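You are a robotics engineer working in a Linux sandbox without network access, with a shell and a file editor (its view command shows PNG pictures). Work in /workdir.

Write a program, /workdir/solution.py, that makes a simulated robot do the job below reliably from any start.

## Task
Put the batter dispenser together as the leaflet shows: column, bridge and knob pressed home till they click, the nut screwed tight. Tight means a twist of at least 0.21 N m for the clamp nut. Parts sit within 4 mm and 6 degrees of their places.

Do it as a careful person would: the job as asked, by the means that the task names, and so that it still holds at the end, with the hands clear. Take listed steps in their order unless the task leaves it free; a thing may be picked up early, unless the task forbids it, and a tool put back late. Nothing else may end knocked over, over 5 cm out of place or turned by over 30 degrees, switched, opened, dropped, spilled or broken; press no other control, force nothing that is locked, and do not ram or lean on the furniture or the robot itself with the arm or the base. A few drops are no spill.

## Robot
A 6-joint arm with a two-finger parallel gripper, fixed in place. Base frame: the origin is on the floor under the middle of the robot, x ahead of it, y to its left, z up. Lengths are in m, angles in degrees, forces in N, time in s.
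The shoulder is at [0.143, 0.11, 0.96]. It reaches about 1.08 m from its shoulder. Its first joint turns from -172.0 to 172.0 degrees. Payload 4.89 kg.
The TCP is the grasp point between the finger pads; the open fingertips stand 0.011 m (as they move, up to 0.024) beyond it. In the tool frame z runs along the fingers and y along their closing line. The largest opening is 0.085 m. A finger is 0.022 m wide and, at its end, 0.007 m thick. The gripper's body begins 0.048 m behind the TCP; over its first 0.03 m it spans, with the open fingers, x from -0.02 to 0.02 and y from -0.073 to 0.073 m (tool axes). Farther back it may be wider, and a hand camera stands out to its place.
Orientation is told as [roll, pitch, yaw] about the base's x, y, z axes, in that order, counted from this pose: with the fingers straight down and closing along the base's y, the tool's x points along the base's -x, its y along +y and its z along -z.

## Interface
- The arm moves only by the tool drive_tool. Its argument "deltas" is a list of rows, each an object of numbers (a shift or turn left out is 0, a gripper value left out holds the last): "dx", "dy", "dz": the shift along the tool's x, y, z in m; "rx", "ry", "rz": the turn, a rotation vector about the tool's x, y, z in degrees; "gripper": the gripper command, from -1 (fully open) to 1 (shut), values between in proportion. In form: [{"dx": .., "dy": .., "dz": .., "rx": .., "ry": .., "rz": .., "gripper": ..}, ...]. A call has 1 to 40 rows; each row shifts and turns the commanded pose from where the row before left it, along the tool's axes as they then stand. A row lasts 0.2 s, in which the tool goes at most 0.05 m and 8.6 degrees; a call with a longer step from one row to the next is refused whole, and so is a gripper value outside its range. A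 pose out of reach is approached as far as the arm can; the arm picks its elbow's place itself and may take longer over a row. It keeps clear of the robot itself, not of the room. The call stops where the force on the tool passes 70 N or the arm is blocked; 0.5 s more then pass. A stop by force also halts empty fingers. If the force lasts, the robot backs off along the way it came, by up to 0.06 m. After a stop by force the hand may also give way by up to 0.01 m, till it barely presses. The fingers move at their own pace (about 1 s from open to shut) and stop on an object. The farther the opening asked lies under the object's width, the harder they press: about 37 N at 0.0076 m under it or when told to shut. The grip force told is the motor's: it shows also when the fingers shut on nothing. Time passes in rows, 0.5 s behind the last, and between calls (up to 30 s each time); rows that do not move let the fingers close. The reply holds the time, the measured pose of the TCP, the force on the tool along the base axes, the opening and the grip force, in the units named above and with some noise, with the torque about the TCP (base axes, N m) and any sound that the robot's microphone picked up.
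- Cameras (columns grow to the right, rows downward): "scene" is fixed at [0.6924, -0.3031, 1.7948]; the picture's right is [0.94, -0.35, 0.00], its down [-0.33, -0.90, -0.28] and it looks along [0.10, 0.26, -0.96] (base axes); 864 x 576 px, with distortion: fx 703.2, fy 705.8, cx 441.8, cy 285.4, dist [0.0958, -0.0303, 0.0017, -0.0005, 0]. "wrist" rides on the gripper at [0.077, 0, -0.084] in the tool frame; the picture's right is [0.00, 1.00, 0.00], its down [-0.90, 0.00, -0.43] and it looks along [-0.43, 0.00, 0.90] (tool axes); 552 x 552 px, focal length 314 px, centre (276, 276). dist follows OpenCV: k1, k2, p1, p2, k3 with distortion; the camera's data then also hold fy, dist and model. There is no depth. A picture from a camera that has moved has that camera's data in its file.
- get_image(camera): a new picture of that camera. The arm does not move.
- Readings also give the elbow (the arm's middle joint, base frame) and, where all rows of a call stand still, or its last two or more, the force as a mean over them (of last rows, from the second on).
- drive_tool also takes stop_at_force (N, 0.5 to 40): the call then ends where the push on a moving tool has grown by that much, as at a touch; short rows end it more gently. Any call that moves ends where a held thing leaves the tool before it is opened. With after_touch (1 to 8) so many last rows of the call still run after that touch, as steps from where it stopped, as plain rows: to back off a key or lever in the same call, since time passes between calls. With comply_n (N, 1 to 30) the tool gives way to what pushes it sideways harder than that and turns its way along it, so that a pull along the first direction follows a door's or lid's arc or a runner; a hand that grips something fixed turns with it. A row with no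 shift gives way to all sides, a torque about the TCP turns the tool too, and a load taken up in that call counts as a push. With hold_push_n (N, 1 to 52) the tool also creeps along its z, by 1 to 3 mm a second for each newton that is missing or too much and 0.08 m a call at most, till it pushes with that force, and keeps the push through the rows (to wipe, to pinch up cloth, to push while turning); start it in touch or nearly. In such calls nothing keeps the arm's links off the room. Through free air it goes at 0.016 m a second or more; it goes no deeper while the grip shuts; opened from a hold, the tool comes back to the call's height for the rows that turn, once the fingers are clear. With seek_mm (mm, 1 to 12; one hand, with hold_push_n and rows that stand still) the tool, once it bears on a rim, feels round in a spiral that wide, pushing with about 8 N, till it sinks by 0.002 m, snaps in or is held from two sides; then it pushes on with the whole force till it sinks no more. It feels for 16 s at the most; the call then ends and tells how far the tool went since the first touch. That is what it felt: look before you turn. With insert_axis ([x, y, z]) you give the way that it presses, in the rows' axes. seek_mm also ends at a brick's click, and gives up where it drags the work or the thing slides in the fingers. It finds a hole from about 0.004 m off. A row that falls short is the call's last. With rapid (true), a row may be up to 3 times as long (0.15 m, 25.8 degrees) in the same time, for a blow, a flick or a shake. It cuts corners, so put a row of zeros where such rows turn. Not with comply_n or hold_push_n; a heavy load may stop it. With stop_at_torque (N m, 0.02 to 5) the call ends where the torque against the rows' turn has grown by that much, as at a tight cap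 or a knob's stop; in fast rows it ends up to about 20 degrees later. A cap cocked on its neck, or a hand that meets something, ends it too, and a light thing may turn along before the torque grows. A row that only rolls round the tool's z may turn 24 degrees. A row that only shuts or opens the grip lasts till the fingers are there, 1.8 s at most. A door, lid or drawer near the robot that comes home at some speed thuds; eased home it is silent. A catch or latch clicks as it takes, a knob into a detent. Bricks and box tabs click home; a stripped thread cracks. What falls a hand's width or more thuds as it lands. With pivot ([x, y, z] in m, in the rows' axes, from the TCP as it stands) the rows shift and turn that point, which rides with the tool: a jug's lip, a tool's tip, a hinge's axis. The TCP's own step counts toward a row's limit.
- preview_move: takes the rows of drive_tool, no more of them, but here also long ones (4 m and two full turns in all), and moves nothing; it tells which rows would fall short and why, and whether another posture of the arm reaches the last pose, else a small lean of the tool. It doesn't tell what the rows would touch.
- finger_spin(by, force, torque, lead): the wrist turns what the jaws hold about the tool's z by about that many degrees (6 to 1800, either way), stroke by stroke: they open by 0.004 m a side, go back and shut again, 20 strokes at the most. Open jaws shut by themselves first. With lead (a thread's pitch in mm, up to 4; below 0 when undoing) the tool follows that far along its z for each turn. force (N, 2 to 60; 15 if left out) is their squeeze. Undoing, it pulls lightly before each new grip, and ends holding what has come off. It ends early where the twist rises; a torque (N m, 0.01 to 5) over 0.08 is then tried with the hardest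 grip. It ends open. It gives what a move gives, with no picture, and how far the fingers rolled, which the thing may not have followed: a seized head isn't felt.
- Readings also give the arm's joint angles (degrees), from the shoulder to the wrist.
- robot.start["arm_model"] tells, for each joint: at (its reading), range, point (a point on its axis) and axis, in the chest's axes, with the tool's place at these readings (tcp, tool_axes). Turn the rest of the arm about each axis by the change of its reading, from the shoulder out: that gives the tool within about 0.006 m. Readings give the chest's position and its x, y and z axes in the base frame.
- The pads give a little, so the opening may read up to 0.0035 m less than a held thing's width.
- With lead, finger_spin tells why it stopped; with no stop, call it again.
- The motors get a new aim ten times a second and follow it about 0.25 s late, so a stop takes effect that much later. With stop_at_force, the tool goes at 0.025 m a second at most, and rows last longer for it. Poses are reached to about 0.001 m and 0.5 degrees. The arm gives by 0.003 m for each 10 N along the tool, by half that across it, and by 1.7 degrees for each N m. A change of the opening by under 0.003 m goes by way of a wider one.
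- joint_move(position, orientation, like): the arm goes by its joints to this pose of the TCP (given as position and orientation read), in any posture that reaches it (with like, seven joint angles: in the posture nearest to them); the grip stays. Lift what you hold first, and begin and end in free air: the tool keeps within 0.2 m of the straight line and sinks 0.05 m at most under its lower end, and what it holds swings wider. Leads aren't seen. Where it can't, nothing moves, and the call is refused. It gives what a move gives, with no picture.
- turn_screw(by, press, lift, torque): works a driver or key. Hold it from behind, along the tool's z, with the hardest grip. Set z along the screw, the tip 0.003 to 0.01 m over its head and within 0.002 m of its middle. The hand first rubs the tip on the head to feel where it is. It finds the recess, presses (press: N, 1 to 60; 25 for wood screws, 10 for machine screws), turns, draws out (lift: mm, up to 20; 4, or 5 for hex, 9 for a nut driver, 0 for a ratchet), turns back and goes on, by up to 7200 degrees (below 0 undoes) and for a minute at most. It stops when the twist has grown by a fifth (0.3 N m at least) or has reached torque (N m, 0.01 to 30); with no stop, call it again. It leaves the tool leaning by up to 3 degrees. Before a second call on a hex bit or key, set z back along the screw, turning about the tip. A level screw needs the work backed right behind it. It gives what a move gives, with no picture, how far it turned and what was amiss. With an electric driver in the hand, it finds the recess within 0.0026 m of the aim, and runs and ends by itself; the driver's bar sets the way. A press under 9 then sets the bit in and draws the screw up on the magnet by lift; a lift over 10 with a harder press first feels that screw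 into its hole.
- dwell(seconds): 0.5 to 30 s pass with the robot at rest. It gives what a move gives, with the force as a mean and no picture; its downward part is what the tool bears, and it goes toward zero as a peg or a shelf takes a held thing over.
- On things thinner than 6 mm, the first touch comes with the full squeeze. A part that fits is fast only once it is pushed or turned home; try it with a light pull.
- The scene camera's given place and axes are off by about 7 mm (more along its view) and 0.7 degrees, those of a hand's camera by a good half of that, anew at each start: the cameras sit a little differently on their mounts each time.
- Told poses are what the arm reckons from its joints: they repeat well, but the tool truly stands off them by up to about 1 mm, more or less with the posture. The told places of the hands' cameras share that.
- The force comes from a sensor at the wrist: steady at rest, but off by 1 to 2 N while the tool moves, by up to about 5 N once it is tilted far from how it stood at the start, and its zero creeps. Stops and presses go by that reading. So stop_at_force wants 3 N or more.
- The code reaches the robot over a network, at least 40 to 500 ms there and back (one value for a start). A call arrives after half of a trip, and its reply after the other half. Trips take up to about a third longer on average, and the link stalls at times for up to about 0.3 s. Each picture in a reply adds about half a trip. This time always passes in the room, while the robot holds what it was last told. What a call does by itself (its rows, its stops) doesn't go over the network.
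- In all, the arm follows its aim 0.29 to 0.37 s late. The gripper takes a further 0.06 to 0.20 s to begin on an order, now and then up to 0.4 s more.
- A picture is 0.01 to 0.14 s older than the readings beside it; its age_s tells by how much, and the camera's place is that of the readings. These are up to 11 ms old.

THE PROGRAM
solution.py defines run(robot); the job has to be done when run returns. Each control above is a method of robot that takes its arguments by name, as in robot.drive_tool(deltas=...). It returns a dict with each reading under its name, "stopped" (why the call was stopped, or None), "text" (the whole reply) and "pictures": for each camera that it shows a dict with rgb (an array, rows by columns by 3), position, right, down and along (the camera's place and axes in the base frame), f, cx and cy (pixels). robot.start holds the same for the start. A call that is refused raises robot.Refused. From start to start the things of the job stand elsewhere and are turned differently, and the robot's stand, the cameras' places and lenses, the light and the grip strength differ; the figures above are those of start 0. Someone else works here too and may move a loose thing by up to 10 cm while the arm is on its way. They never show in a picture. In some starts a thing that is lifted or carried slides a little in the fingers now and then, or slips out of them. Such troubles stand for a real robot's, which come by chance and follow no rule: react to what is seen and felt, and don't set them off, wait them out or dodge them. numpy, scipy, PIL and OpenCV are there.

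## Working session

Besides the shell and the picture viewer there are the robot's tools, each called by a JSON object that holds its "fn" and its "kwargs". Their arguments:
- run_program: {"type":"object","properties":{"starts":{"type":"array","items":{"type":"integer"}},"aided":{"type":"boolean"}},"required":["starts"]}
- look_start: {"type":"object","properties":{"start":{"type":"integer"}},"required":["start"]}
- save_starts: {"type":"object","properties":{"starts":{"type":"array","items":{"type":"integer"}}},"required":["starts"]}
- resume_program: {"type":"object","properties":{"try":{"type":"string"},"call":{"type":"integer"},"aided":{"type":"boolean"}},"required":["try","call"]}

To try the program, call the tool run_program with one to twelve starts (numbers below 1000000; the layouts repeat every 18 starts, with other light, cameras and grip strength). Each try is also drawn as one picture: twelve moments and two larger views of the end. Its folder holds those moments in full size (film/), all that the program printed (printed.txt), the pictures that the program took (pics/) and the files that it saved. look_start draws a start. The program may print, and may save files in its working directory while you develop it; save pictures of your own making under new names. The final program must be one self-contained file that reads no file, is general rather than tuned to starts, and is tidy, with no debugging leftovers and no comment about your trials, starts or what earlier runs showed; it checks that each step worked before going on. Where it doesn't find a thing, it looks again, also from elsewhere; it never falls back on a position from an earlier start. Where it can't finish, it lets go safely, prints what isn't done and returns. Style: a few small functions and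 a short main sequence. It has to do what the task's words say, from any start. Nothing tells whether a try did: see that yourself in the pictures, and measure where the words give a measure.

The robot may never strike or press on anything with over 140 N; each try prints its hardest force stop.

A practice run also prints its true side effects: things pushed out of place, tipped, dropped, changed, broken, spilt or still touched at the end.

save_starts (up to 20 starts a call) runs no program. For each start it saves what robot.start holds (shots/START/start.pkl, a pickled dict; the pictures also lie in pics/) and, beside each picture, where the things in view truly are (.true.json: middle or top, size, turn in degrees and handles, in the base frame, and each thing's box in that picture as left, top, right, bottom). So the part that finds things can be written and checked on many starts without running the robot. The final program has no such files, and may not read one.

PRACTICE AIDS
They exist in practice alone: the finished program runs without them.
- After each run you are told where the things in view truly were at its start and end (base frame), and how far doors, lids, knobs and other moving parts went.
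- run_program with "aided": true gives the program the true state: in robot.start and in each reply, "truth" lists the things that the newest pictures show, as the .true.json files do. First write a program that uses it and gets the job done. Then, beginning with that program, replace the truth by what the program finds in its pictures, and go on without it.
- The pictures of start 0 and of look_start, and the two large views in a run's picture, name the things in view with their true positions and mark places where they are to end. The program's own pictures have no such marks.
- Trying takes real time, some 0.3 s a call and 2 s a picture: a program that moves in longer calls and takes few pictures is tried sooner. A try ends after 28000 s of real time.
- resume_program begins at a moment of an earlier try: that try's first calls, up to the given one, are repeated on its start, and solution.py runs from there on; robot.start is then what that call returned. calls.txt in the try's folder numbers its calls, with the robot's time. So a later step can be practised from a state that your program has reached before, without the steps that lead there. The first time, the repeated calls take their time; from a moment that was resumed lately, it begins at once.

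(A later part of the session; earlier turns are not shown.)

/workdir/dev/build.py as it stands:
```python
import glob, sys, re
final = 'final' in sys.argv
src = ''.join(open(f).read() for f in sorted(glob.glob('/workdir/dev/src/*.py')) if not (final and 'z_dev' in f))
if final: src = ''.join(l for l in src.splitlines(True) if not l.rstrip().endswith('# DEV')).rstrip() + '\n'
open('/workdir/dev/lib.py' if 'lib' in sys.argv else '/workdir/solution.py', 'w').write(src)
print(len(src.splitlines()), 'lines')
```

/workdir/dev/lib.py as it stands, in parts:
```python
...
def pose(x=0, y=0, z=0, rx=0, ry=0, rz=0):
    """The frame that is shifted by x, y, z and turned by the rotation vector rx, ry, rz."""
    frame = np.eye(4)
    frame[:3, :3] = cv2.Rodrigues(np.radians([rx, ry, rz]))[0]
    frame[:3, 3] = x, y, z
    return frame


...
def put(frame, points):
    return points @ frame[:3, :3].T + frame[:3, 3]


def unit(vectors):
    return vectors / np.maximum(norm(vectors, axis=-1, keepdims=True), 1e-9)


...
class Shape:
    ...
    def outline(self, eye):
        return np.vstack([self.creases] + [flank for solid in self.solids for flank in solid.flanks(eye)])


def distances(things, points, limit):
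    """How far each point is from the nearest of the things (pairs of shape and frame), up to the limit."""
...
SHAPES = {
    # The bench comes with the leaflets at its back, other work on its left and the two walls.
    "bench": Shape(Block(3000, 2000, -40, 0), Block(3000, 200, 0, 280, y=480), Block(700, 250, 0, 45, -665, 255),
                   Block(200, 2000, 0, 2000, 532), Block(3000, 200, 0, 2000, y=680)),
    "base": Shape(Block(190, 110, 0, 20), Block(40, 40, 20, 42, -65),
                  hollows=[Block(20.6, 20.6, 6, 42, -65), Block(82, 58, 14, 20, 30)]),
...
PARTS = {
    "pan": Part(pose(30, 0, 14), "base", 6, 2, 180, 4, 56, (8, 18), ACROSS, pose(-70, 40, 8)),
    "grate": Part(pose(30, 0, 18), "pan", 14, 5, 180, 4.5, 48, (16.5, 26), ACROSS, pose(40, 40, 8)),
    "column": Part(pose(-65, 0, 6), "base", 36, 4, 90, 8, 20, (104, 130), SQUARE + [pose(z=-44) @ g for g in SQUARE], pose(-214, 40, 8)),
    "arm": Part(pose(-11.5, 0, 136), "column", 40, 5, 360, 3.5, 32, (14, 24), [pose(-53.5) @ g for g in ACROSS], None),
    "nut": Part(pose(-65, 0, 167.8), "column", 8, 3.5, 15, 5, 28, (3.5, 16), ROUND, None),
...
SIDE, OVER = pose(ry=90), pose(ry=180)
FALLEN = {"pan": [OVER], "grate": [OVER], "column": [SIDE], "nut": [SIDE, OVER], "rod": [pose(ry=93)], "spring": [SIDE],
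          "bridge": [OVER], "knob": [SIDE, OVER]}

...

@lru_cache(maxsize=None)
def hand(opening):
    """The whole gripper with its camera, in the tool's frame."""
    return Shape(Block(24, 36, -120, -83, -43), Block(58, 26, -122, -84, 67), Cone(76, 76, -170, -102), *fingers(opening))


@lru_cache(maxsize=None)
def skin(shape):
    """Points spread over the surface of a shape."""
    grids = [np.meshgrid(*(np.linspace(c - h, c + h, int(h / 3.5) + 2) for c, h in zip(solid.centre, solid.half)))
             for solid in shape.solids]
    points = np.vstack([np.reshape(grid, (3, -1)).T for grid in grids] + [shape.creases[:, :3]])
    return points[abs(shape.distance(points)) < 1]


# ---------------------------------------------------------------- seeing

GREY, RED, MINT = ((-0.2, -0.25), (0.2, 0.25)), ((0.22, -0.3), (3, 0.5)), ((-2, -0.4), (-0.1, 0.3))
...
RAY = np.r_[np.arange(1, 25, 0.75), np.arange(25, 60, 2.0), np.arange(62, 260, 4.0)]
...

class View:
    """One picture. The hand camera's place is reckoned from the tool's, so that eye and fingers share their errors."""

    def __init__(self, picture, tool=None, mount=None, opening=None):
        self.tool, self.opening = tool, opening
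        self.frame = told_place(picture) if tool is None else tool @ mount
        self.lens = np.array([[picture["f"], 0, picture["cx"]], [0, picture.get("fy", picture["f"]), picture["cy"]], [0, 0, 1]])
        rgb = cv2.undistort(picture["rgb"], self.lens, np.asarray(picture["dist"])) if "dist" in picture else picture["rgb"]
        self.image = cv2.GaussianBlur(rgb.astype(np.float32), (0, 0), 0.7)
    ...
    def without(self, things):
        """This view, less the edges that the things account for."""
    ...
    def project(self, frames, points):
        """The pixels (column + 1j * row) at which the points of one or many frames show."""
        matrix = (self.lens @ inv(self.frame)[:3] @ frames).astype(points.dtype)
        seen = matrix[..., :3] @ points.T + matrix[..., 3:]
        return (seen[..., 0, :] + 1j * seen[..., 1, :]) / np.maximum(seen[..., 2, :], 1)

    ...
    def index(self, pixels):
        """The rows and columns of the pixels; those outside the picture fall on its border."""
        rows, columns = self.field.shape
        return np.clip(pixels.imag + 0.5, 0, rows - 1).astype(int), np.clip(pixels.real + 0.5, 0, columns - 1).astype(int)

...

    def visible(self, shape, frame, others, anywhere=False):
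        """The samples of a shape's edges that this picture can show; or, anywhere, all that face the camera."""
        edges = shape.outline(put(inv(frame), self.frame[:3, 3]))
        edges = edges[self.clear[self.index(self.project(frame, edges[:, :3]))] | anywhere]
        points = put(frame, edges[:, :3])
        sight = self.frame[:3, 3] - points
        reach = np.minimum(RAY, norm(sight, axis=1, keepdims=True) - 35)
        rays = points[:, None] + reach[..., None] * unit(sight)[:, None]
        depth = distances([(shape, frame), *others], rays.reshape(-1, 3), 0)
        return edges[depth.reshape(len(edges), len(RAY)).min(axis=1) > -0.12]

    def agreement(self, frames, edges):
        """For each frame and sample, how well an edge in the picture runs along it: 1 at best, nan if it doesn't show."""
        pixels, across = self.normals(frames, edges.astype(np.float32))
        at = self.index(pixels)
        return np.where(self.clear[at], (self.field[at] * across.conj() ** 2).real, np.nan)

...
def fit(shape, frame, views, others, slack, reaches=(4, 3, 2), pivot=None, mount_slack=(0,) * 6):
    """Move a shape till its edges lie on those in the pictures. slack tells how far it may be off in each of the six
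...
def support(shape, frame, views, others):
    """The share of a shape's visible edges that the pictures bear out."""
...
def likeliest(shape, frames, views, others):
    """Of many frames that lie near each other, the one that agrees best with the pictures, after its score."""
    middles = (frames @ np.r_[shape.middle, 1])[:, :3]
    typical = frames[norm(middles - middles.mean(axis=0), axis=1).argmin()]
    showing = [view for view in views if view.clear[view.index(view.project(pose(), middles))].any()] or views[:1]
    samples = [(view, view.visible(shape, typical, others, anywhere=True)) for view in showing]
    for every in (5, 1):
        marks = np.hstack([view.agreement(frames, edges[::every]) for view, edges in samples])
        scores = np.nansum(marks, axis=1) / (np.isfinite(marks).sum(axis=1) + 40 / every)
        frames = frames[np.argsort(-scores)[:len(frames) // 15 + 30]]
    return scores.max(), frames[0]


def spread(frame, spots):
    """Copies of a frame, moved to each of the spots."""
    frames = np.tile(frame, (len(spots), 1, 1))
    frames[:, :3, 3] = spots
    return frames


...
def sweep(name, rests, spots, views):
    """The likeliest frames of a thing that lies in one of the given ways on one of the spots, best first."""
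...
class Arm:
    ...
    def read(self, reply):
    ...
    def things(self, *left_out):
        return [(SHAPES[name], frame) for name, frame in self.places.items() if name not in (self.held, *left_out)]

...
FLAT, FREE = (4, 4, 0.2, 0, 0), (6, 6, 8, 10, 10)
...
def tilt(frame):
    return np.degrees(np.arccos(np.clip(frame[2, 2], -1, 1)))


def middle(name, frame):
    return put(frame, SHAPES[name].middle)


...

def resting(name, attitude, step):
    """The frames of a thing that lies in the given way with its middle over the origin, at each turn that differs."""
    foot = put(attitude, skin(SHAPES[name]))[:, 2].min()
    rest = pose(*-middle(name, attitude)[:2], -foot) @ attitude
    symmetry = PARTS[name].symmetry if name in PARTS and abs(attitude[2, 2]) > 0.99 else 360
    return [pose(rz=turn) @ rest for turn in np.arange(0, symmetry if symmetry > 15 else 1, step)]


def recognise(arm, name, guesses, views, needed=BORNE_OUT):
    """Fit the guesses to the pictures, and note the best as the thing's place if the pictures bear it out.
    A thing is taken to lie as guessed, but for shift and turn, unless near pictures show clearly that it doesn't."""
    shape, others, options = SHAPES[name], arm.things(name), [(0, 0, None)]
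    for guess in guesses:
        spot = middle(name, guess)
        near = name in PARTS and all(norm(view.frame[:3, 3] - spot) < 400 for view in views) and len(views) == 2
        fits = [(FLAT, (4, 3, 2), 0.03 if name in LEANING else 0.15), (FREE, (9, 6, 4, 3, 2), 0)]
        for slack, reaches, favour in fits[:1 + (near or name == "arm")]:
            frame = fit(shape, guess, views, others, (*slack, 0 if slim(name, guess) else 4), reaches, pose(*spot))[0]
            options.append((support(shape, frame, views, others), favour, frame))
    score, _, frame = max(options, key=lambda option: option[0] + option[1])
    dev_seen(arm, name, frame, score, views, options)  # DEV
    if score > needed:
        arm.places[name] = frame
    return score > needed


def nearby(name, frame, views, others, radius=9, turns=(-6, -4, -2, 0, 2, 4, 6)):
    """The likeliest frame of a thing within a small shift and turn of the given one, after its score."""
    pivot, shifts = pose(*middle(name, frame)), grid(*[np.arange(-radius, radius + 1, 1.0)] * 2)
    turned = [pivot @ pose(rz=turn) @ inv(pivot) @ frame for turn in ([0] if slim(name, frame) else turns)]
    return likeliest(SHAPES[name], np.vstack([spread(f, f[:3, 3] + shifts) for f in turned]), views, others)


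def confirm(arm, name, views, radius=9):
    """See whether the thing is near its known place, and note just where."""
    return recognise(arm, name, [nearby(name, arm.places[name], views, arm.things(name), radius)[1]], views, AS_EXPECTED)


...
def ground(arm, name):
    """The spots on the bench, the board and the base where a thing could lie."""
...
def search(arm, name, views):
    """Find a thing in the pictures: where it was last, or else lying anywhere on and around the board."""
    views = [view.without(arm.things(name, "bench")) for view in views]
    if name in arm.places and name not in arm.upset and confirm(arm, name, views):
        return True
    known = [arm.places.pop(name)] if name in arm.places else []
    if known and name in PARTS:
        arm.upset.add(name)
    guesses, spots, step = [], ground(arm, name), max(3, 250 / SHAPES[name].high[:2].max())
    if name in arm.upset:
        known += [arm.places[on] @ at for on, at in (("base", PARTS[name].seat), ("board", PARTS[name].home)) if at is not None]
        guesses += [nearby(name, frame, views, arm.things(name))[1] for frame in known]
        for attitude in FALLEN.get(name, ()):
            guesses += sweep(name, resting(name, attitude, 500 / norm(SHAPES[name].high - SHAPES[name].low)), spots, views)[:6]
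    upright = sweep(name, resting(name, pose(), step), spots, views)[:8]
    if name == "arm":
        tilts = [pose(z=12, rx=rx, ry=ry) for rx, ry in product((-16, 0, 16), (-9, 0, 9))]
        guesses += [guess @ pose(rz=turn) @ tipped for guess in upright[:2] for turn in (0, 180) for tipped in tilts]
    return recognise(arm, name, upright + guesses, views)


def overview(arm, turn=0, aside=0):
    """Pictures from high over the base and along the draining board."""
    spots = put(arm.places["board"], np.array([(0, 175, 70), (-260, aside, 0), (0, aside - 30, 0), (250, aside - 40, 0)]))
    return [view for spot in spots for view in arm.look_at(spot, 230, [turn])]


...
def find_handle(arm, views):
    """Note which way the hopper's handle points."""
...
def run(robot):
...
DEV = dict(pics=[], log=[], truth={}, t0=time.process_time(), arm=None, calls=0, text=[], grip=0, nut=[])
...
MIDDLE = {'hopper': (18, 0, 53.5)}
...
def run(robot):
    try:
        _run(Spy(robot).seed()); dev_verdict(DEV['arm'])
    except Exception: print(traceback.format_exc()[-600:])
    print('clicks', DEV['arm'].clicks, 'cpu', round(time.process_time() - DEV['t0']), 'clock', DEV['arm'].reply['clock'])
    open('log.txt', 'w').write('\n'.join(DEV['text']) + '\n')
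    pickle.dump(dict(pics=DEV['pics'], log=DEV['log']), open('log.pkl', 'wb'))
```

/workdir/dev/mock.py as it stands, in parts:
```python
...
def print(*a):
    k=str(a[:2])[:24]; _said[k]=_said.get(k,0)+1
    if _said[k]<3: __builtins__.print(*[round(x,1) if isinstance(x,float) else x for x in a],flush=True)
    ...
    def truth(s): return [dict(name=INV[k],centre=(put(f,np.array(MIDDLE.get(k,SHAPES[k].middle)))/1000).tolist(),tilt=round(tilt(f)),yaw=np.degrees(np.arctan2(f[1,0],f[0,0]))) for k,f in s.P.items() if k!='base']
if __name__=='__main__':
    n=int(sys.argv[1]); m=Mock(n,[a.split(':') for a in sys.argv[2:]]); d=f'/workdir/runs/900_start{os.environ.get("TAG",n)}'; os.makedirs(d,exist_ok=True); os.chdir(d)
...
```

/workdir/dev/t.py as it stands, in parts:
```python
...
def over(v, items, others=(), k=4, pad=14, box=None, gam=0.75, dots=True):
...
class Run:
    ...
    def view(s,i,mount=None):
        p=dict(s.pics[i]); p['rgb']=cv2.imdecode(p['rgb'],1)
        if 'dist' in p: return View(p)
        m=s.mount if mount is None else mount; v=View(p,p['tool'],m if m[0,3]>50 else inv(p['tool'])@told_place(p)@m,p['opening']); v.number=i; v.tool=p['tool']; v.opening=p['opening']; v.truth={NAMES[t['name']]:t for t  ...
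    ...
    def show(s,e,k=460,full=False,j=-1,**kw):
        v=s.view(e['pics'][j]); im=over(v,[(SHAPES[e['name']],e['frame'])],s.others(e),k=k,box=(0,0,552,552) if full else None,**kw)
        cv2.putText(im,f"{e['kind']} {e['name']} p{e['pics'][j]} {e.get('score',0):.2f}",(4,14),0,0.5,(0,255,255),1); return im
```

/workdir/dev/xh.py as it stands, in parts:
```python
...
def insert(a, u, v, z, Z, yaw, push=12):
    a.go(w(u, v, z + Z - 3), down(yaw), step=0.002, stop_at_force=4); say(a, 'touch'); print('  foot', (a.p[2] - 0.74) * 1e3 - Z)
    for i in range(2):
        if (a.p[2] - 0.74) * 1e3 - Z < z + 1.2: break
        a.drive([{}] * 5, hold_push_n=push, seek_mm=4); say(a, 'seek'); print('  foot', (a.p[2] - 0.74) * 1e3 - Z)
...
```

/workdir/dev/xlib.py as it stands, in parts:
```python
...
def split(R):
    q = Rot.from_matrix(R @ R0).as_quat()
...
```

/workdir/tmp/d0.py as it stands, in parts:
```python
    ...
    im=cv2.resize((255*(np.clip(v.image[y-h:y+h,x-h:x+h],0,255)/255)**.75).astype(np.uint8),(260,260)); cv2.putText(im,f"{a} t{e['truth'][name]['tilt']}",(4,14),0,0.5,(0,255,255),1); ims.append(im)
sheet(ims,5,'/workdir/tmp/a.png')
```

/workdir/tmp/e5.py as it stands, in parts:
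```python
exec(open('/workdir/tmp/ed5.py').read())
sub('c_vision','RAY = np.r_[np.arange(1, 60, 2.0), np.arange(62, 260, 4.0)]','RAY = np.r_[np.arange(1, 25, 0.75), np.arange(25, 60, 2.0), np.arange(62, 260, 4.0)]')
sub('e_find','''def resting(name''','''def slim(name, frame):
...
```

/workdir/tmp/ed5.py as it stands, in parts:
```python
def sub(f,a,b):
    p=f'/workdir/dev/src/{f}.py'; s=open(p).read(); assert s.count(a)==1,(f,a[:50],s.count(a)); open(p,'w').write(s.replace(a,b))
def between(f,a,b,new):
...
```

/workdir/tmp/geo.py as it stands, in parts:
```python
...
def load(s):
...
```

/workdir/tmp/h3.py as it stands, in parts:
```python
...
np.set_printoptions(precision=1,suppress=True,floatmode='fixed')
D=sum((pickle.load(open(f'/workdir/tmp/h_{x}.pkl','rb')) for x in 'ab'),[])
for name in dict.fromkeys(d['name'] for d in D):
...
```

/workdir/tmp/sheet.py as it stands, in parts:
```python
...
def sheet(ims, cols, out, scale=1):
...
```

```bash
cd /workdir; grep -h " load " runs/024_*/log.txt | awk '{n[$5]++; if($6>m[$5])m[$5]=$6; s[$5]+=$6} END{for(k in n) print k, n[k], "mean", s[k]/n[k], "max", m[k]}'; grep -h " there " runs/024_*/log.txt | awk '{n[$5]++; if($6<0.15) l[$5]++} END{for(k in n) print k, n[k], "low", l[k]+0}'; grep -h "straighten" runs/024_*/log.txt | cut -c1-140; grep -c "" runs/024_*/log.txt | tr '\n' ' '; grep -h "clicks" runs/024_*/printed.txt
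```

```text
column 12 mean 2.40833 max 3.6
pan 12 mean 1.13333 max 1.7
rod 12 mean 0.991667 max 1.8
hopper 11 mean 2.69091 max 3.1
nut 11 mean 1 max 1.9
arm 12 mean 2.66667 max 3.9
knob 11 mean 0.872727 max 1.6
bridge 12 mean 0.983333 max 1.5
spring 11 mean 0.745455 max 1.2
grate 12 mean 0.733333 max 1.3
there 4 low 0
column 49 low 7
pan 39 low 1
rod 59 low 1
hopper 34 low 0
nut 25 low 2
base 33 low 1
arm 40 low 1
knob 22 low 0
bridge 24 low 0
spring 22 low 0
grate 25 low 1
[725 #293 p56] straighten 0  [ 0.3  0.6 -1.2] F [-0.7 -0.2  0.9] M [ -2.0 -11.0   3.0] o 60 
[918 #308 p65] straighten 7  [ 0.0  0.2 -0.6] F [0.0 0.3 0.3] M [-6.0  2.0 -1.0] o 61 
[826 #317 p65] straighten 14  [-0.2 -0.4  0.3] F [ 0.3 -0.3  0.5] M [7.0 2.0 1.0] o 60 
[704 #283 p55] straighten 0  [ 0.5 -0.5 -0.8] F [ 0.0 -1.0  0.3] M [14.0 -1.0  0.0] o 60 
[943 #312 p65] straighten 0  [ 0.4  0.2 -0.6] F [0.0 0.2 0.6] M [ 0.0 -1.0  1.0] o 60 
[871 #333 p72] straighten 28  [-0.4 -0.2 -0.3] F [ 0.0 -0.3 -0.9] M [-7.0  0.0 -1.0] o 60 
[813 #300 p61] straighten 7  [-0.6 -0.8  0.5] F [-0.5  0.1  0.2] M [ 1.0 -9.0  0.0] o 60 
[765 #280 p55] straighten 0  [-0.4  0.6  0.7] F [ 0.2 -0.8  0.5] M [13.0  5.0  1.0] o 60 
[728 #285 p55] straighten 14  [ 0.1 -1.4 -0.5] F [-0.3 -0.6 -0.2] M [  5.0 -10.0   3.0] o 60 
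[753 #286 p55] straighten 0  [-0.4  0.5  0.0] F [0.2 0.1 0.5] M [-4.0  1.0  1.0] o 60 
[708 #279 p55] straighten 14  [0.2 0.5 0.3] F [-1.0  0.3  0.2] M [ -5.0 -12.0   1.0] o 60 
runs/024_start19/log.txt:180 runs/024_start21/log.txt:195 runs/024_start22/log.txt:201 runs/024_start25/log.txt:188 runs/024_start26/log.txt:322 runs/024_start27/log.txt:203 runs/024_start28/log.txt:214 runs/024_start31/log.txt:186 runs/024_start34/log.txt:178 runs/024_start35/log.txt:181 runs/024_start36/log.txt:177 runs/024_start47/log.txt:180 clicks 3 cpu 57 clock 1143.7
clicks 3 cpu 395 clock 1525.0
clicks 3 cpu 193 clock 1313.2
clicks 3 cpu 144 clock 1232.8
clicks 0 cpu 4172 clock 3493.4
clicks 3 cpu 144 clock 1440.3
clicks 3 cpu 126 clock 1364.2
clicks 3 cpu 69 clock 1292.7
clicks 3 cpu 56 clock 1217.9
clicks 3 cpu 81 clock 1156.6
clicks 3 cpu 74 clock 1183.3
clicks 3 cpu 67 clock 1147.7
```

```bash
cd /workdir; cat > tmp/h1.py <<'E'
# offline search on the drop dataset: h1.py CASE...   (CASE = start:name)
import os; os.environ['OMP_NUM_THREADS']='1'
import sys; sys.path.insert(0,'/workdir/dev')
from t import *
import lib
cv2.setNumThreads(1)
class Fake(Arm):
    def __init__(s,e):
        s.places=dict(e['places']); s.built=list(e['built']); s.upset={e['name']}; s.empty=[]; s.held=None; s.in_hand=None; s.mount=e['mount']; s.tool=e['tool']; s.reply={'clock':0}; s.opening=85
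def truthy(R,e,a):
    pass
def err(name,f,t):
    mid=np.array(MIDDLE.get(name,SHAPES[name].middle)); d=put(f,mid)-np.array(t['centre'])*1000
    return f"d{norm(d):.0f} t{tilt(f):.0f}/{t['tilt']}"
def case(c):
    s,name=c.split(':'); R=Run('26_'+s); out=[c]; ims=[]
    far=[e for e in R.log if e['name']==name and e['kind']=='dropped'][0]; near=[e for e in R.log if e['name']==name and e['kind']=='near'][0]
    a=Fake(far); a.places[name]=far['frame']; DEV['arm']=a; DEV['truth']={}
    for e in (far,near):
        t0=time.time(); views=[R.view(i) for i in e['pics']]; t=e['truth'][name]
        if e is near:
            a.upset.add(name); c0=np.array(t['centre'])*1000
            if name not in a.places or norm(middle(name,a.places[name])-c0)>60: a.places[name]=pose(*(c0-SHAPES[name].middle+(20,20,0))); out.append('(reset)')
        ok=search(a,name,views); L=DEV['log'][-1]
        out.append(f"{'ok' if ok else 'NO'} {L['score']:.2f} {err(name,L['frame'],t) if L['frame'] is not None else ''} {time.time()-t0:.0f}s |")
    f=L['frame']
    if ok:
        if name=='hopper': find_handle(a,views); f=a.places[name]
        pickle.dump(dict(a.places),open(f'/workdir/tmp/h/{s}_{name}.pkl','wb'))
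    if f is not None:
        v=views[0]; p=v.project(pose(),c0[None])[0]; h=160 if name in('column','rod','hopper') else 95
        x,y=int(np.clip(p.real,h,552-h)),int(np.clip(p.imag,h,552-h))
        im=over(v,[(SHAPES[name],f)],a.things(name),k=260,box=(x-h,y-h,x+h,y+h)); cv2.putText(im,c,(4,14),0,0.5,(0,255,255),1); cv2.imwrite(f'/workdir/tmp/h/{s}_{name}.png',im)
    return ' '.join(out)
SETS=dict(column='104:column 105:column 110:column 109:column 101:column 106:column', pan='102:pan 110:pan 111:pan 104:pan 108:pan 113:pan',
 grate='102:grate 103:grate 105:grate 108:grate 113:grate 101:grate', hopper='101:hopper 103:hopper 105:hopper 107:hopper 108:hopper 110:hopper 111:hopper 113:hopper 102:hopper 104:hopper',
 rod='101:rod 107:rod 110:rod 106:rod', spring='102:spring 104:spring 105:spring 106:spring 108:spring 110:spring 111:spring 113:spring 103:spring',
 knob='101:knob 104:knob 107:knob 110:knob 106:knob', bridge='108:bridge 105:bridge', arm='101:arm 104:arm 108:arm 109:arm 111:arm 113:arm', nut='101:nut 108:nut 105:nut')
if __name__=='__main__':
    from multiprocessing import Pool
    os.makedirs('/workdir/tmp/h',exist_ok=True)
    cases=[c for x in sys.argv[1:] for c in SETS.get(x,x).split()]
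    with Pool(2) as p:
        for o in p.imap(case,cases): print(o,flush=True)
    sheet([cv2.imread(f"/workdir/tmp/h/{c.replace(':','_')}.png") for c in cases if os.path.exists(f"/workdir/tmp/h/{c.replace(':','_')}.png")],5,'/workdir/tmp/a.png')
E
cat > tmp/e6.py <<'E'
exec(open('/workdir/tmp/ed5.py').read())
sub('e_find.py','''    if name in arm.upset:
        known +=''','''    for frame in known:
        spots = spots[norm((spots - middle(name, frame))[:, :2], axis=1) < 160]
    if name in arm.upset:
        known +=''')
E
cat tmp/ed5.py; python tmp/e6.py; python dev/build.py lib; time python tmp/h1.py column pan
```

```text
def sub(f,a,b):
    p=f'/workdir/dev/src/{f}.py'; s=open(p).read(); assert s.count(a)==1,(f,a[:50],s.count(a)); open(p,'w').write(s.replace(a,b))
def between(f,a,b,new):
    p=f'/workdir/dev/src/{f}.py'; s=open(p).read(); i=s.index(a); j=s.index(b,i); open(p,'w').write(s[:i]+new+s[j:])
1332 lines
104:column ok 0.40 d215 t0/25 79s | (reset) ok 0.54 d251 t90/25 58s |
105:column ok 0.40 d129 t0/7 72s | (reset) ok 0.50 d200 t90/7 52s |
110:column NO 0.38 d224 t90/28 75s | (reset) ok 0.43 d230 t90/28 50s |
109:column ok 0.55 d1 t0/0 77s | ok 0.62 d1 t0/0 48s |
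101:column ok 0.72 d2 t0/0 87s | ok 0.79 d1 t0/0 56s |
106:column ok 0.68 d2 t0/0 92s | ok 0.74 d1 t0/0 60s |
102:pan ok 0.70 d17 t180/15 51s | ok 0.63 d21 t178/15 18s |
110:pan ok 0.70 d15 t180/12 43s | ok 0.54 d10 t159/12 16s |
111:pan ok 0.58 d16 t0/36 48s | ok 0.52 d10 t171/36 22s |
104:pan ok 0.83 d1 t180/0 49s | ok 0.77 d1 t0/0 24s |
Still running in the background as job /tmp/bash_jobs.1000/d218083b453d (pid 7745).Traceback (most recent call last):
  File "/workdir/tmp/e6.py", line 2, in <module>
    sub('e_find.py','''    if name in arm.upset:
    ~~~^^^^^^^^^^^^^^^^^^^^^^^^^^^^^^^^^^^^^^^^^
            known +=''','''    for frame in known:
            ^^^^^^^^^^^^^^^^^^^^^^^^^^^^^^^^^^^^^^
            spots = spots[norm((spots - middle(name, frame))[:, :2], axis=1) < 160]
            ^^^^^^^^^^^^^^^^^^^^^^^^^^^^^^^^^^^^^^^^^^^^^^^^^^^^^^^^^^^^^^^^^^^^^^^
        if name in arm.upset:
        ^^^^^^^^^^^^^^^^^^^^^
            known +=''')
            ^^^^^^^^^^^^
  File "<string>", line 2, in sub
FileNotFoundError: [Errno 2] No such file or directory: '/workdir/dev/src/e_find.py.py'
```

```bash
cd /workdir; kill -- -$(cat /tmp/bash_jobs.1000/d218083b453d/pid) 2>/dev/null; sed -i "s/'e_find.py'/'e_find'/" tmp/e6.py; python tmp/e6.py; python dev/build.py lib; cat > tmp/pr.py <<'E'
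import sys; sys.path.insert(0,'/workdir/tmp')
import cProfile, pstats, h1
cProfile.run("print(h1.case(sys.argv[1]))",'/tmp/pr'); pstats.Stats('/tmp/pr').sort_stats('cumtime').print_stats(16)
E
python tmp/pr.py 101:column | cut -c1-130 | grep -v "^$" | tail -22
```

```text
1334 lines
101:column ok 0.72 d2 t0/0 21s | ok 0.79 d1 t0/0 20s |
Wed Dec 23 21:04:44 2026    /tmp/pr
         8979893 function calls in 40.204 seconds
   Ordered by: cumulative time
   List reduced from 294 to 16 due to restriction <16>
   ncalls  tottime  percall  cumtime  percall filename:lineno(function)
        1    0.000    0.000   40.204   40.204 {built-in method builtins.exec}
        1    0.004    0.004   40.204   40.204 <string>:1(<module>)
        1    0.001    0.001   40.200   40.200 /workdir/tmp/h1.py:15(case)
        2    0.005    0.003   39.890   19.945 /workdir/dev/lib.py:653(search)
        4    0.229    0.057   36.971    9.243 /workdir/dev/lib.py:405(sweep)
     6585    0.645    0.000   36.693    0.006 /workdir/dev/lib.py:381(likeliest)
    13080    4.647    0.000   23.262    0.002 /workdir/dev/lib.py:302(visible)
    13082    4.251    0.000   14.703    0.001 /workdir/dev/lib.py:126(distances)
    25593    3.723    0.000   11.542    0.000 /workdir/dev/lib.py:313(agreement)
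    94130    5.735    0.000    6.937    0.000 /workdir/dev/lib.py:280(project)
    26442    1.045    0.000    6.910    0.000 /workdir/dev/lib.py:286(normals)
   208672    5.496    0.000    5.496    0.000 {method 'reduce' of 'numpy.ufunc' objects}
    16464    0.018    0.000    4.261    0.000 {method 'all' of 'numpy.ndarray' objects}
    13458    0.092    0.000    3.296    0.000 /workdir/dev/lib.py:118(distance)
    42723    2.625    0.000    2.625    0.000 /workdir/dev/lib.py:36(put)
```

```bash
cd /workdir; cat > tmp/e7.py <<'E'
exec(open('/workdir/tmp/ed5.py').read())
sub('c_vision','''def spread(frame, spots):''','''@lru_cache(maxsize=None)
def jolts(shape, size):
    """Many chance shifts and turns about a shape's middle, each of which moves its ends by about that much."""
    half = (shape.high - shape.low) / 2
    sizes = size * np.r_[1, 1, 1, np.degrees(1 / np.sqrt(half @ half - half ** 2))]
    changes = np.random.default_rng(0).normal(size=(3000, 6)) * sizes
    return pose(*shape.middle) @ np.array([pose()] + [pose(*change) for change in changes]) @ pose(*-shape.middle)


def jostle(shape, frame, views, others):
    """The likeliest frame of a shape that may be off from the given one in any way, after its score."""
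    for size in (5, 3, 1.5, 0.7):
        score, frame = likeliest(shape, frame @ jolts(shape, size), views, others)
    return score, frame


def spread(frame, spots):''')
sub('e_find','''def confirm(arm, name''','''def propped(name, frame, views, others):
    """The likeliest frames of a thing that is tipped up from the given one, best first."""
    points = put(frame, skin(SHAPES[name]))
    pivot, found = pose(*middle(name, frame)[:2], points[:, 2].min()), []
    for rx, ry in product(range(-30, 31, 10), repeat=2):
        if np.hypot(rx, ry) < 35:
            tip = pivot @ pose(rx=rx, ry=ry) @ inv(pivot)
            found.append(jostle(SHAPES[name], pose(z=pivot[2, 3] - put(tip, points)[:, 2].min()) @ tip @ frame, views, others))
    return [frame for _, frame in sorted(found, key=lambda pair: -pair[0])]


def confirm(arm, name''')
E
python tmp/e7.py; python dev/build.py lib
cat > tmp/h2.py <<'E'
import sys; sys.path.insert(0,'/workdir/tmp')
from h1 import *
def case(c):
    s,name=c.split(':'); R=Run('26_'+s); out=[c]
    far=[e for e in R.log if e['name']==name and e['kind']=='dropped'][0]; near=[e for e in R.log if e['name']==name and e['kind']=='near'][0]
    a=Fake(far); a.places.pop(name,None)
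    for e in (far,near):
        t0=time.time(); views=[R.view(i).without(a.things(name,'bench')) for i in e['pics']]; t=e['truth'][name]; c0=np.array(t['centre'])*1000; oth=a.things(name)
        if name in('column','rod'): g=[a.places['board']@PARTS[name].home]
        else:
            sp=ground(a,name); sp=sp[norm((sp-c0)[:,:2],axis=1)<60]; g=sweep(name,resting(name,pose(),6),sp,views)[:2]
        res=[]
        for f in g:
            for p in propped(name,f,views,oth)[:4]:
                q=fit(SHAPES[name],p,views,oth,(*FREE,4),(4,3,2),pose(*middle(name,p)))[0]; res.append((support(SHAPES[name],q,views,oth),err(name,q,t)))
        out.append(' '.join(f'{s:.2f} {x};' for s,x in sorted(res,reverse=True)[:3])+f' {time.time()-t0:.0f}s |')
    return ' '.join(out)
if __name__=='__main__':
    from multiprocessing import Pool
    with Pool(2) as p:
        for o in p.imap(case,[c for x in sys.argv[1:] for c in SETS.get(x,x).split()]): print(o,flush=True)
E
time python tmp/h2.py 104:column 105:column 110:column 101:column 110:rod 102:pan 110:pan 111:pan 104:pan 108:grate 113:grate 108:bridge
```

```text
1361 lines
104:column 0.67 d2 t25/25; 0.66 d9 t27/25; 0.62 d8 t27/25; 4s | 0.72 d2 t25/25; 0.69 d2 t25/25; 0.61 d7 t27/25; 5s |
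105:column 0.68 d6 t9/7; 0.68 d6 t9/7; 0.65 d7 t10/7; 4s | 0.73 d1 t7/7; 0.72 d1 t7/7; 0.72 d1 t7/7; 6s |
110:column 0.65 d4 t28/28; 0.44 d63 t22/28; 0.43 d59 t28/28; 4s | 0.62 d0 t29/28; 0.61 d0 t29/28; 0.46 d16 t36/28; 5s |
101:column 0.75 d5 t0/0; 0.73 d4 t0/0; 0.70 d2 t3/0; 3s | 0.85 d1 t0/0; 0.85 d1 t0/0; 0.83 d2 t0/0; 6s |multiprocessing.pool.RemoteTraceback: 
"""
Traceback (most recent call last):
  File "/workdir/tmp/h2.py", line 8, in case
    t0=time.time(); views=[R.view(i).without(a.things(name,'bench')) for i in e['pics']]; t=e['truth'][name]; c0=np.array(t['centre'])*1000; oth=a.things(name)
                                             ~~~~~~~~^^^^^^^^^^^^^^
  File "/workdir/dev/lib.py", line 536, in things
    return [(SHAPES[name], frame) for name, frame in self.places.items() if name not in (self.held, *left_out)]
             ~~~~~~^^^^^^
KeyError: 'xcolumn'
"""

The above exception was the direct cause of the following exception:

Traceback (most recent call last):
  File "/workdir/tmp/h2.py", line 21, in <module>
    for o in p.imap(case,[c for x in sys.argv[1:] for c in SETS.get(x,x).split()]): print(o,flush=True)
             ~~~~~~^^^^^^^^^^^^^^^^^^^^^^^^^^^^^^^^^^^^^^^^^^^^^^^^^^^^^^^^^^^^^^^
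KeyError: 'xcolumn'

real	0m19.033s
user	0m36.860s
sys	0m0.331s
```

```bash
cd /workdir; sed -i "s/s.places=dict(e\['places'\])/s.places={k:f for k,f in e['places'].items() if k in SHAPES}/" tmp/h1.py; time python tmp/h2.py 110:rod 102:pan 110:pan 111:pan 104:pan 108:grate 113:grate 108:bridge 111:arm 108:arm
```

```text
110:rod 0.74 d2 t9/9; 0.73 d2 t9/9; 0.73 d2 t9/9; 5s | 0.49 d3 t9/9; 0.45 d3 t9/9; 0.43 d11 t2/9; 6s |
102:pan 0.86 d1 t12/15; 0.86 d1 t12/15; 0.85 d0 t12/15; 17s | 0.75 d1 t17/15; 0.73 d1 t17/15; 0.72 d1 t15/15; 16s |
110:pan 0.82 d0 t10/12; 0.81 d0 t10/12; 0.77 d3 t12/12; 16s | 0.67 d1 t12/12; 0.67 d1 t12/12; 0.67 d1 t12/12; 16s |
111:pan 0.72 d1 t36/36; 0.70 d1 t36/36; 0.69 d1 t36/36; 17s | 0.68 d1 t34/36; 0.67 d1 t34/36; 0.63 d1 t34/36; 16s |
104:pan 0.81 d1 t2/0; 0.81 d1 t2/0; 0.80 d1 t2/0; 11s | 0.77 d1 t1/0; 0.77 d1 t1/0; 0.77 d1 t1/0; 16s |
108:grate 0.77 d1 t15/18; 0.77 d1 t16/18; 0.76 d1 t16/18; 22s | 0.75 d3 t16/18; 0.74 d2 t16/18; 0.73 d2 t18/18; 29s |
113:grate 0.73 d1 t11/10; 0.73 d1 t11/10; 0.71 d1 t11/10; 56s | 0.69 d2 t9/10; 0.69 d2 t9/10; 0.68 d2 t9/10; 30s |
108:bridge 0.72 d1 t45/45; 0.72 d1 t45/45; 0.71 d1 t45/45; 21s | 0.73 d2 t46/45; 0.72 d2 t46/45; 0.72 d2 t46/45; 14s |
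111:arm 0.79 d1 t21/20; 0.78 d2 t21/20; 0.78 d2 t21/20; 13s | 0.81 d2 t21/20; 0.81 d2 t21/20; 0.81 d2 t21/20; 22s |
108:arm 0.84 d1 t10/9; 0.83 d1 t10/9; 0.83 d1 t10/9; 23s | 0.83 d1 t9/9; 0.82 d1 t9/9; 0.82 d1 t9/9; 23s |
real	3m21.897s
user	6m23.693s
sys	0m0.391s
```

```bash
cd /workdir; cat > tmp/e8.py <<'E'
exec(open('/workdir/tmp/ed5.py').read())
sub('b_parts','''"bridge": [OVER], "knob": [SIDE, OVER]}''','''"hopper": [pose(ry=71) @ pose(rz=roll) for roll in (-63, 63)], "bridge": [OVER], "knob": [SIDE, OVER]}''')
sub('e_find','''def recognise(arm''','''def odds(name, frame):
    """A thing is likelier to lie level than propped up, and likelier to be upright than not."""
    level = any(abs(tilt(frame) - tilt(attitude)) < 0.1 for attitude in [pose(), *FALLEN.get(name, ())])
    return 0.07 * level + 0.07 * (tilt(frame) < 45)


def recognise(arm''')
sub('e_find','''views, others), favour, frame))''','''views, others), favour + odds(name, guess), frame))''')
between('e_find','''    guesses, spots, step = [], ground''','''def overview''','''    spots, others, shape = ground(arm, name), arm.things(name), SHAPES[name]
    for frame in known:
        spots = spots[norm((spots - middle(name, frame))[:, :2], axis=1) < 160]
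    guesses = sweep(name, resting(name, pose(), max(3, 250 / shape.high[:2].max())), spots, views)[:8]
    leads = guesses[:2] + [guess @ pose(rz=180) for guess in guesses[:2] if name == "arm"]
    if name in arm.upset:
        stands = [arm.places[on] @ at for on, at in (("base", PARTS[name].seat), ("board", PARTS[name].home)) if at is not None]
        guesses += [nearby(name, frame, views, others)[1] for frame in known + stands]
        leads += stands
        for attitude in FALLEN.get(name, ()):
            fallen = sweep(name, resting(name, attitude, 500 / norm(shape.high - shape.low)), spots, views)
            guesses, leads = guesses + fallen[:5], leads + fallen[:1]
    if name in arm.upset or name == "arm":
        guesses += [frame for lead in leads for frame in propped(name, lead, views, others)[:2]]
    return recognise(arm, name, guesses, views)


''')
E
python tmp/e8.py; python dev/build.py lib; (python tmp/h1.py hopper spring knob rod > tmp/h1a.txt 2>&1; cp tmp/a.png tmp/h1a.png; python tmp/h1.py column pan grate bridge arm nut > tmp/h1b.txt 2>&1; cp tmp/a.png tmp/h1b.png) & sleep 570; cat tmp/h1a.txt
```

```text
1369 lines
101:hopper ok 0.72 d2 t71/71 289s | ok 0.69 d2 t71/71 187s |
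103:hopper ok 0.63 d1 t71/71 290s | ok 0.72 d0 t71/71 194s |
```

```bash
cd /workdir; pkill -f h1.py; sleep 1; pkill -f h1.py; cat > tmp/pr2.py <<'E'
import sys; sys.path.insert(0,'/workdir/tmp')
from h1 import *
import cProfile, pstats
R=Run('26_101'); name='hopper'; e=[e for e in R.log if e['name']==name and e['kind']=='dropped'][0]; a=Fake(e); a.places.pop(name,None)
views=[R.view(i) for i in e['pics']]; sp=ground(a,name); sp=sp[norm((sp-middle(name,e['frame']))[:,:2],axis=1)<160]; print(len(sp), {k:len(s.creases) for k,s in SHAPES.items()})
cProfile.run("sweep(name,resting(name,FALLEN[name][0],20),sp,views)",'/tmp/pr'); pstats.Stats('/tmp/pr').sort_stats('cumtime').print_stats(10)
E
python tmp/pr2.py | cut -c1-150 | grep -v "^$" | tail -16
```

```text
12017 {'bench': 739, 'base': 516, 'board': 842, 'pan': 300, 'grate': 576, 'column': 200, 'arm': 408, 'nut': 140, 'hopper': 395, 'rod': 172, 'spring': 
Wed Dec 23 21:20:18 2026    /tmp/pr
         1519147 function calls in 9.675 seconds
   Ordered by: cumulative time
   List reduced from 167 to 10 due to restriction <10>
   ncalls  tottime  percall  cumtime  percall filename:lineno(function)
        1    0.000    0.000    9.675    9.675 {built-in method builtins.exec}
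        1    0.000    0.000    9.674    9.674 <string>:1(<module>)
        1    0.014    0.014    9.672    9.672 /workdir/dev/lib.py:421(sweep)
      450    0.045    0.000    9.646    0.021 /workdir/dev/lib.py:381(likeliest)
     1314    0.927    0.001    7.667    0.006 /workdir/dev/lib.py:302(visible)
     1314    0.958    0.001    5.890    0.004 /workdir/dev/lib.py:126(distances)
     1315    0.026    0.000    3.621    0.003 /workdir/dev/lib.py:118(distance)
     9205    2.181    0.000    3.189    0.000 /workdir/dev/lib.py:86(distance)
     2628    0.469    0.000    1.691    0.001 /workdir/dev/lib.py:313(agreement)
    24676    1.151    0.000    1.151    0.000 {method 'reduce' of 'numpy.ufunc' objects}
```

```bash
cd /workdir; cat > tmp/e9.py <<'E'
exec(open('/workdir/tmp/ed5.py').read())
sub('c_vision','''class View:''','''def in_sight(eye, points, things):
    """Which of the points the things leave in sight of the eye."""
    sight = eye - points
    reach = np.minimum(RAY, norm(sight, axis=1, keepdims=True) - 35)
    rays = points[:, None] + reach[..., None] * unit(sight)[:, None]
    return distances(things, rays.reshape(-1, 3), 0).reshape(len(points), len(RAY)).min(axis=1) > -0.12


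@lru_cache(maxsize=4000)
def facing(shape, *eye):
    """The samples of a shape's edges that show from a point in its own frame."""
    edges = shape.outline(np.array(eye))
    return edges[in_sight(np.array(eye), edges[:, :3], [(shape, pose())])]


class View:''')
between('c_vision','''    def visible(self''','''    def agreement''','''    def unhidden(self, shape, frame, others):
        """The samples of a shape's edges that nothing hides from the camera; for a shape by itself, roughly so."""
        eye, cell = self.frame[:3, 3], 1 if others else 40
        edges = facing(shape, *np.round(put(inv(frame), eye) / cell) * cell)
        return edges[in_sight(eye, put(frame, edges[:, :3]), others)] if others else edges

    def visible(self, shape, frame, others):
        """The samples of a shape's edges that this picture can show."""
        edges = shape.outline(put(inv(frame), self.frame[:3, 3]))
        edges = edges[self.clear[self.index(self.project(frame, edges[:, :3]))]]
        return edges[in_sight(self.frame[:3, 3], put(frame, edges[:, :3]), [(shape, frame), *others])]

''')
sub('c_vision','view.visible(shape, typical, others, anywhere=True)','view.unhidden(shape, typical, others)')
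E
python tmp/e9.py; python dev/build.py lib; python tmp/pr.py 101:hopper | cut -c1-130 | grep -v "^$" | tail -22
```

```text
1385 lines
101:hopper ok 0.72 d2 t71/71 116s | ok 0.69 d2 t71/71 76s |
Wed Dec 23 21:23:56 2026    /tmp/pr
         23607868 function calls (23607866 primitive calls) in 192.428 seconds
   Ordered by: cumulative time
   List reduced from 312 to 16 due to restriction <16>
   ncalls  tottime  percall  cumtime  percall filename:lineno(function)
        1    0.000    0.000  192.428  192.428 {built-in method builtins.exec}
        1    0.004    0.004  192.428  192.428 <string>:1(<module>)
        1    0.005    0.005  192.424  192.424 /workdir/tmp/h1.py:15(case)
        2    0.011    0.005  191.896   95.948 /workdir/dev/lib.py:702(search)
    20750    2.292    0.000  179.147    0.009 /workdir/dev/lib.py:397(likeliest)
       12    0.014    0.001   90.600    7.550 /workdir/dev/lib.py:666(propped)
      444    0.331    0.001   90.529    0.204 /workdir/dev/lib.py:419(jostle)
        6    0.538    0.090   89.610   14.935 /workdir/dev/lib.py:437(sweep)
    10827    6.566    0.001   88.665    0.008 /workdir/dev/lib.py:241(in_sight)
    47556    0.470    0.000   84.797    0.002 /workdir/dev/lib.py:317(unhidden)
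    10829   19.051    0.002   81.214    0.007 /workdir/dev/lib.py:126(distances)
    95329   22.865    0.000   80.197    0.001 /workdir/dev/lib.py:329(agreement)
    97088    8.691    0.000   51.268    0.001 /workdir/dev/lib.py:301(normals)
   275095   40.651    0.000   44.110    0.000 /workdir/dev/lib.py:295(project)
     6645    0.103    0.000   40.917    0.006 /workdir/dev/lib.py:249(facing)
    15127    0.268    0.000   29.197    0.002 /workdir/dev/lib.py:118(distance)
```

```bash
cd /workdir; cat > tmp/e10.py <<'E'
exec(open('/workdir/tmp/ed5.py').read())
between('e_find','''def resting(''','''def odds''','''def resting(name, attitude, step=3):
    """The frames of a thing that lies in the given way with its middle over the origin, at each turn that differs."""
    points = put(attitude, skin(SHAPES[name]))
    rest = pose(*-middle(name, attitude)[:2], -points[:, 2].min()) @ attitude
    symmetry = PARTS[name].symmetry if name in PARTS and abs(attitude[2, 2]) > 0.99 else 360
    step = max(step, 500 / np.ptp(points[:, :2], axis=0).max())
    return [pose(rz=turn) @ rest for turn in np.arange(0, symmetry if symmetry > 15 else 1, step)]


''')
sub('e_find','resting(name, pose(), max(3, 250 / shape.high[:2].max()))','resting(name, pose())')
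sub('e_find','resting(name, attitude, 500 / norm(shape.high - shape.low))','resting(name, attitude)')
sub('e_find','spots, others, shape = ground(arm, name), arm.things(name), SHAPES[name]','spots, others = ground(arm, name), arm.things(name)')
E
python tmp/e10.py; python dev/build.py lib; (python tmp/h1.py spring knob rod 105:hopper 108:hopper 110:hopper 113:hopper 102:hopper 104:hopper > tmp/h1a.txt 2>&1; cp tmp/a.png tmp/h1a.png; python tmp/h1.py column pan grate bridge arm nut > tmp/h1b.txt 2>&1; cp tmp/a.png tmp/h1b.png) & sleep 575; cat tmp/h1a.txt
```

```text
1386 lines
102:spring ok 0.61 d1 t90/90 10s | ok 0.61 d136 t91/90 8s |
104:spring ok 0.68 d419 t49/90 12s | (reset) ok 0.61 d165 t100/90 7s |
105:spring ok 0.63 d112 t22/89 10s | (reset) ok 0.62 d156 t90/89 9s |
106:spring ok 0.66 d363 t44/70 10s | (reset) ok 0.48 d5 t90/70 9s |
108:spring ok 0.65 d2 t90/90 10s | ok 0.57 d2 t90/90 9s |
110:spring ok 0.49 d107 t41/45 11s | (reset) ok 0.67 d124 t87/45 9s |
111:spring ok 0.69 d428 t50/90 9s | (reset) ok 0.50 d166 t90/90 7s |
113:spring ok 0.67 d1 t90/89 11s | ok 0.61 d1 t82/89 10s |
103:spring ok 0.75 d2 t4/0 14s | ok 0.67 d1 t0/0 10s |
101:knob ok 0.88 d0 t180/180 9s | ok 0.93 d1 t180/180 13s |
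104:knob ok 0.71 d385 t37/90 12s | (reset) ok 0.77 d1 t90/90 13s |
107:knob ok 0.77 d449 t35/90 13s | (reset) ok 0.79 d0 t90/90 12s |
110:knob ok 0.61 d410 t41/76 13s | (reset) ok 0.76 d2 t74/76 13s |
106:knob ok 0.73 d401 t36/0 13s | (reset) ok 0.88 d1 t0/0 13s |
101:rod ok 0.58 d370 t34/82 24s | (reset) ok 0.55 d3 t85/82 27s |
107:rod ok 0.56 d381 t34/117 26s | (reset) ok 0.42 d137 t91/117 24s |
110:rod ok 0.73 d2 t9/9 6s | ok 0.45 d75 t23/9 27s |
106:rod ok 0.71 d4 t3/0 26s | ok 0.63 d2 t0/0 29s |
105:hopper ok 0.57 d3 t71/71 97s | ok 0.65 d2 t71/71 72s |
108:hopper ok 0.72 d29 t77/78 103s | ok 0.71 d2 t78/78 73s |
```

```bash
cd /workdir; sleep 200; tail -4 tmp/h1a.txt; cat > tmp/h3.py <<'E'
import sys; sys.path.insert(0,'/workdir/tmp')
from h1 import *
ims=[]
for c in sys.argv[1:]:
    s,name=c.split(':'); R=Run('26_'+s); e=[e for e in R.log if e['name']==name and e['kind']=='near'][0]
    f=pickle.load(open(f'/workdir/tmp/h/{s}_{name}.pkl','rb'))[name]; c0=np.array(e['truth'][name]['centre'])*1000
    v=R.view(e['pics'][0]); im=over(v,[(SHAPES[name],f)],[],k=400,box=(0,0,552,552)); p=v.project(pose(),c0[None])[0]*400/552; cv2.circle(im,(int(p.real),int(p.imag)),30,(0,255,0),1)
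    cv2.putText(im,c,(4,14),0,0.5,(0,255,255),1); ims.append(im)
sheet(ims,4,'/workdir/tmp/a.png')
E
python tmp/h3.py 102:spring 104:spring 105:spring 110:spring 111:spring 107:rod 110:rod 106:spring
```

```text
110:hopper ok 0.57 d1 t71/71 97s | ok 0.62 d1 t70/71 79s |
113:hopper ok 0.67 d33 t71/71 106s | ok 0.71 d2 t71/71 76s |
102:hopper ok 0.71 d2 t0/0 107s | ok 0.69 d17 t0/0 61s |
104:hopper ok 0.71 d1 t0/0 91s | ok 0.65 d1 t0/0 61s |
```

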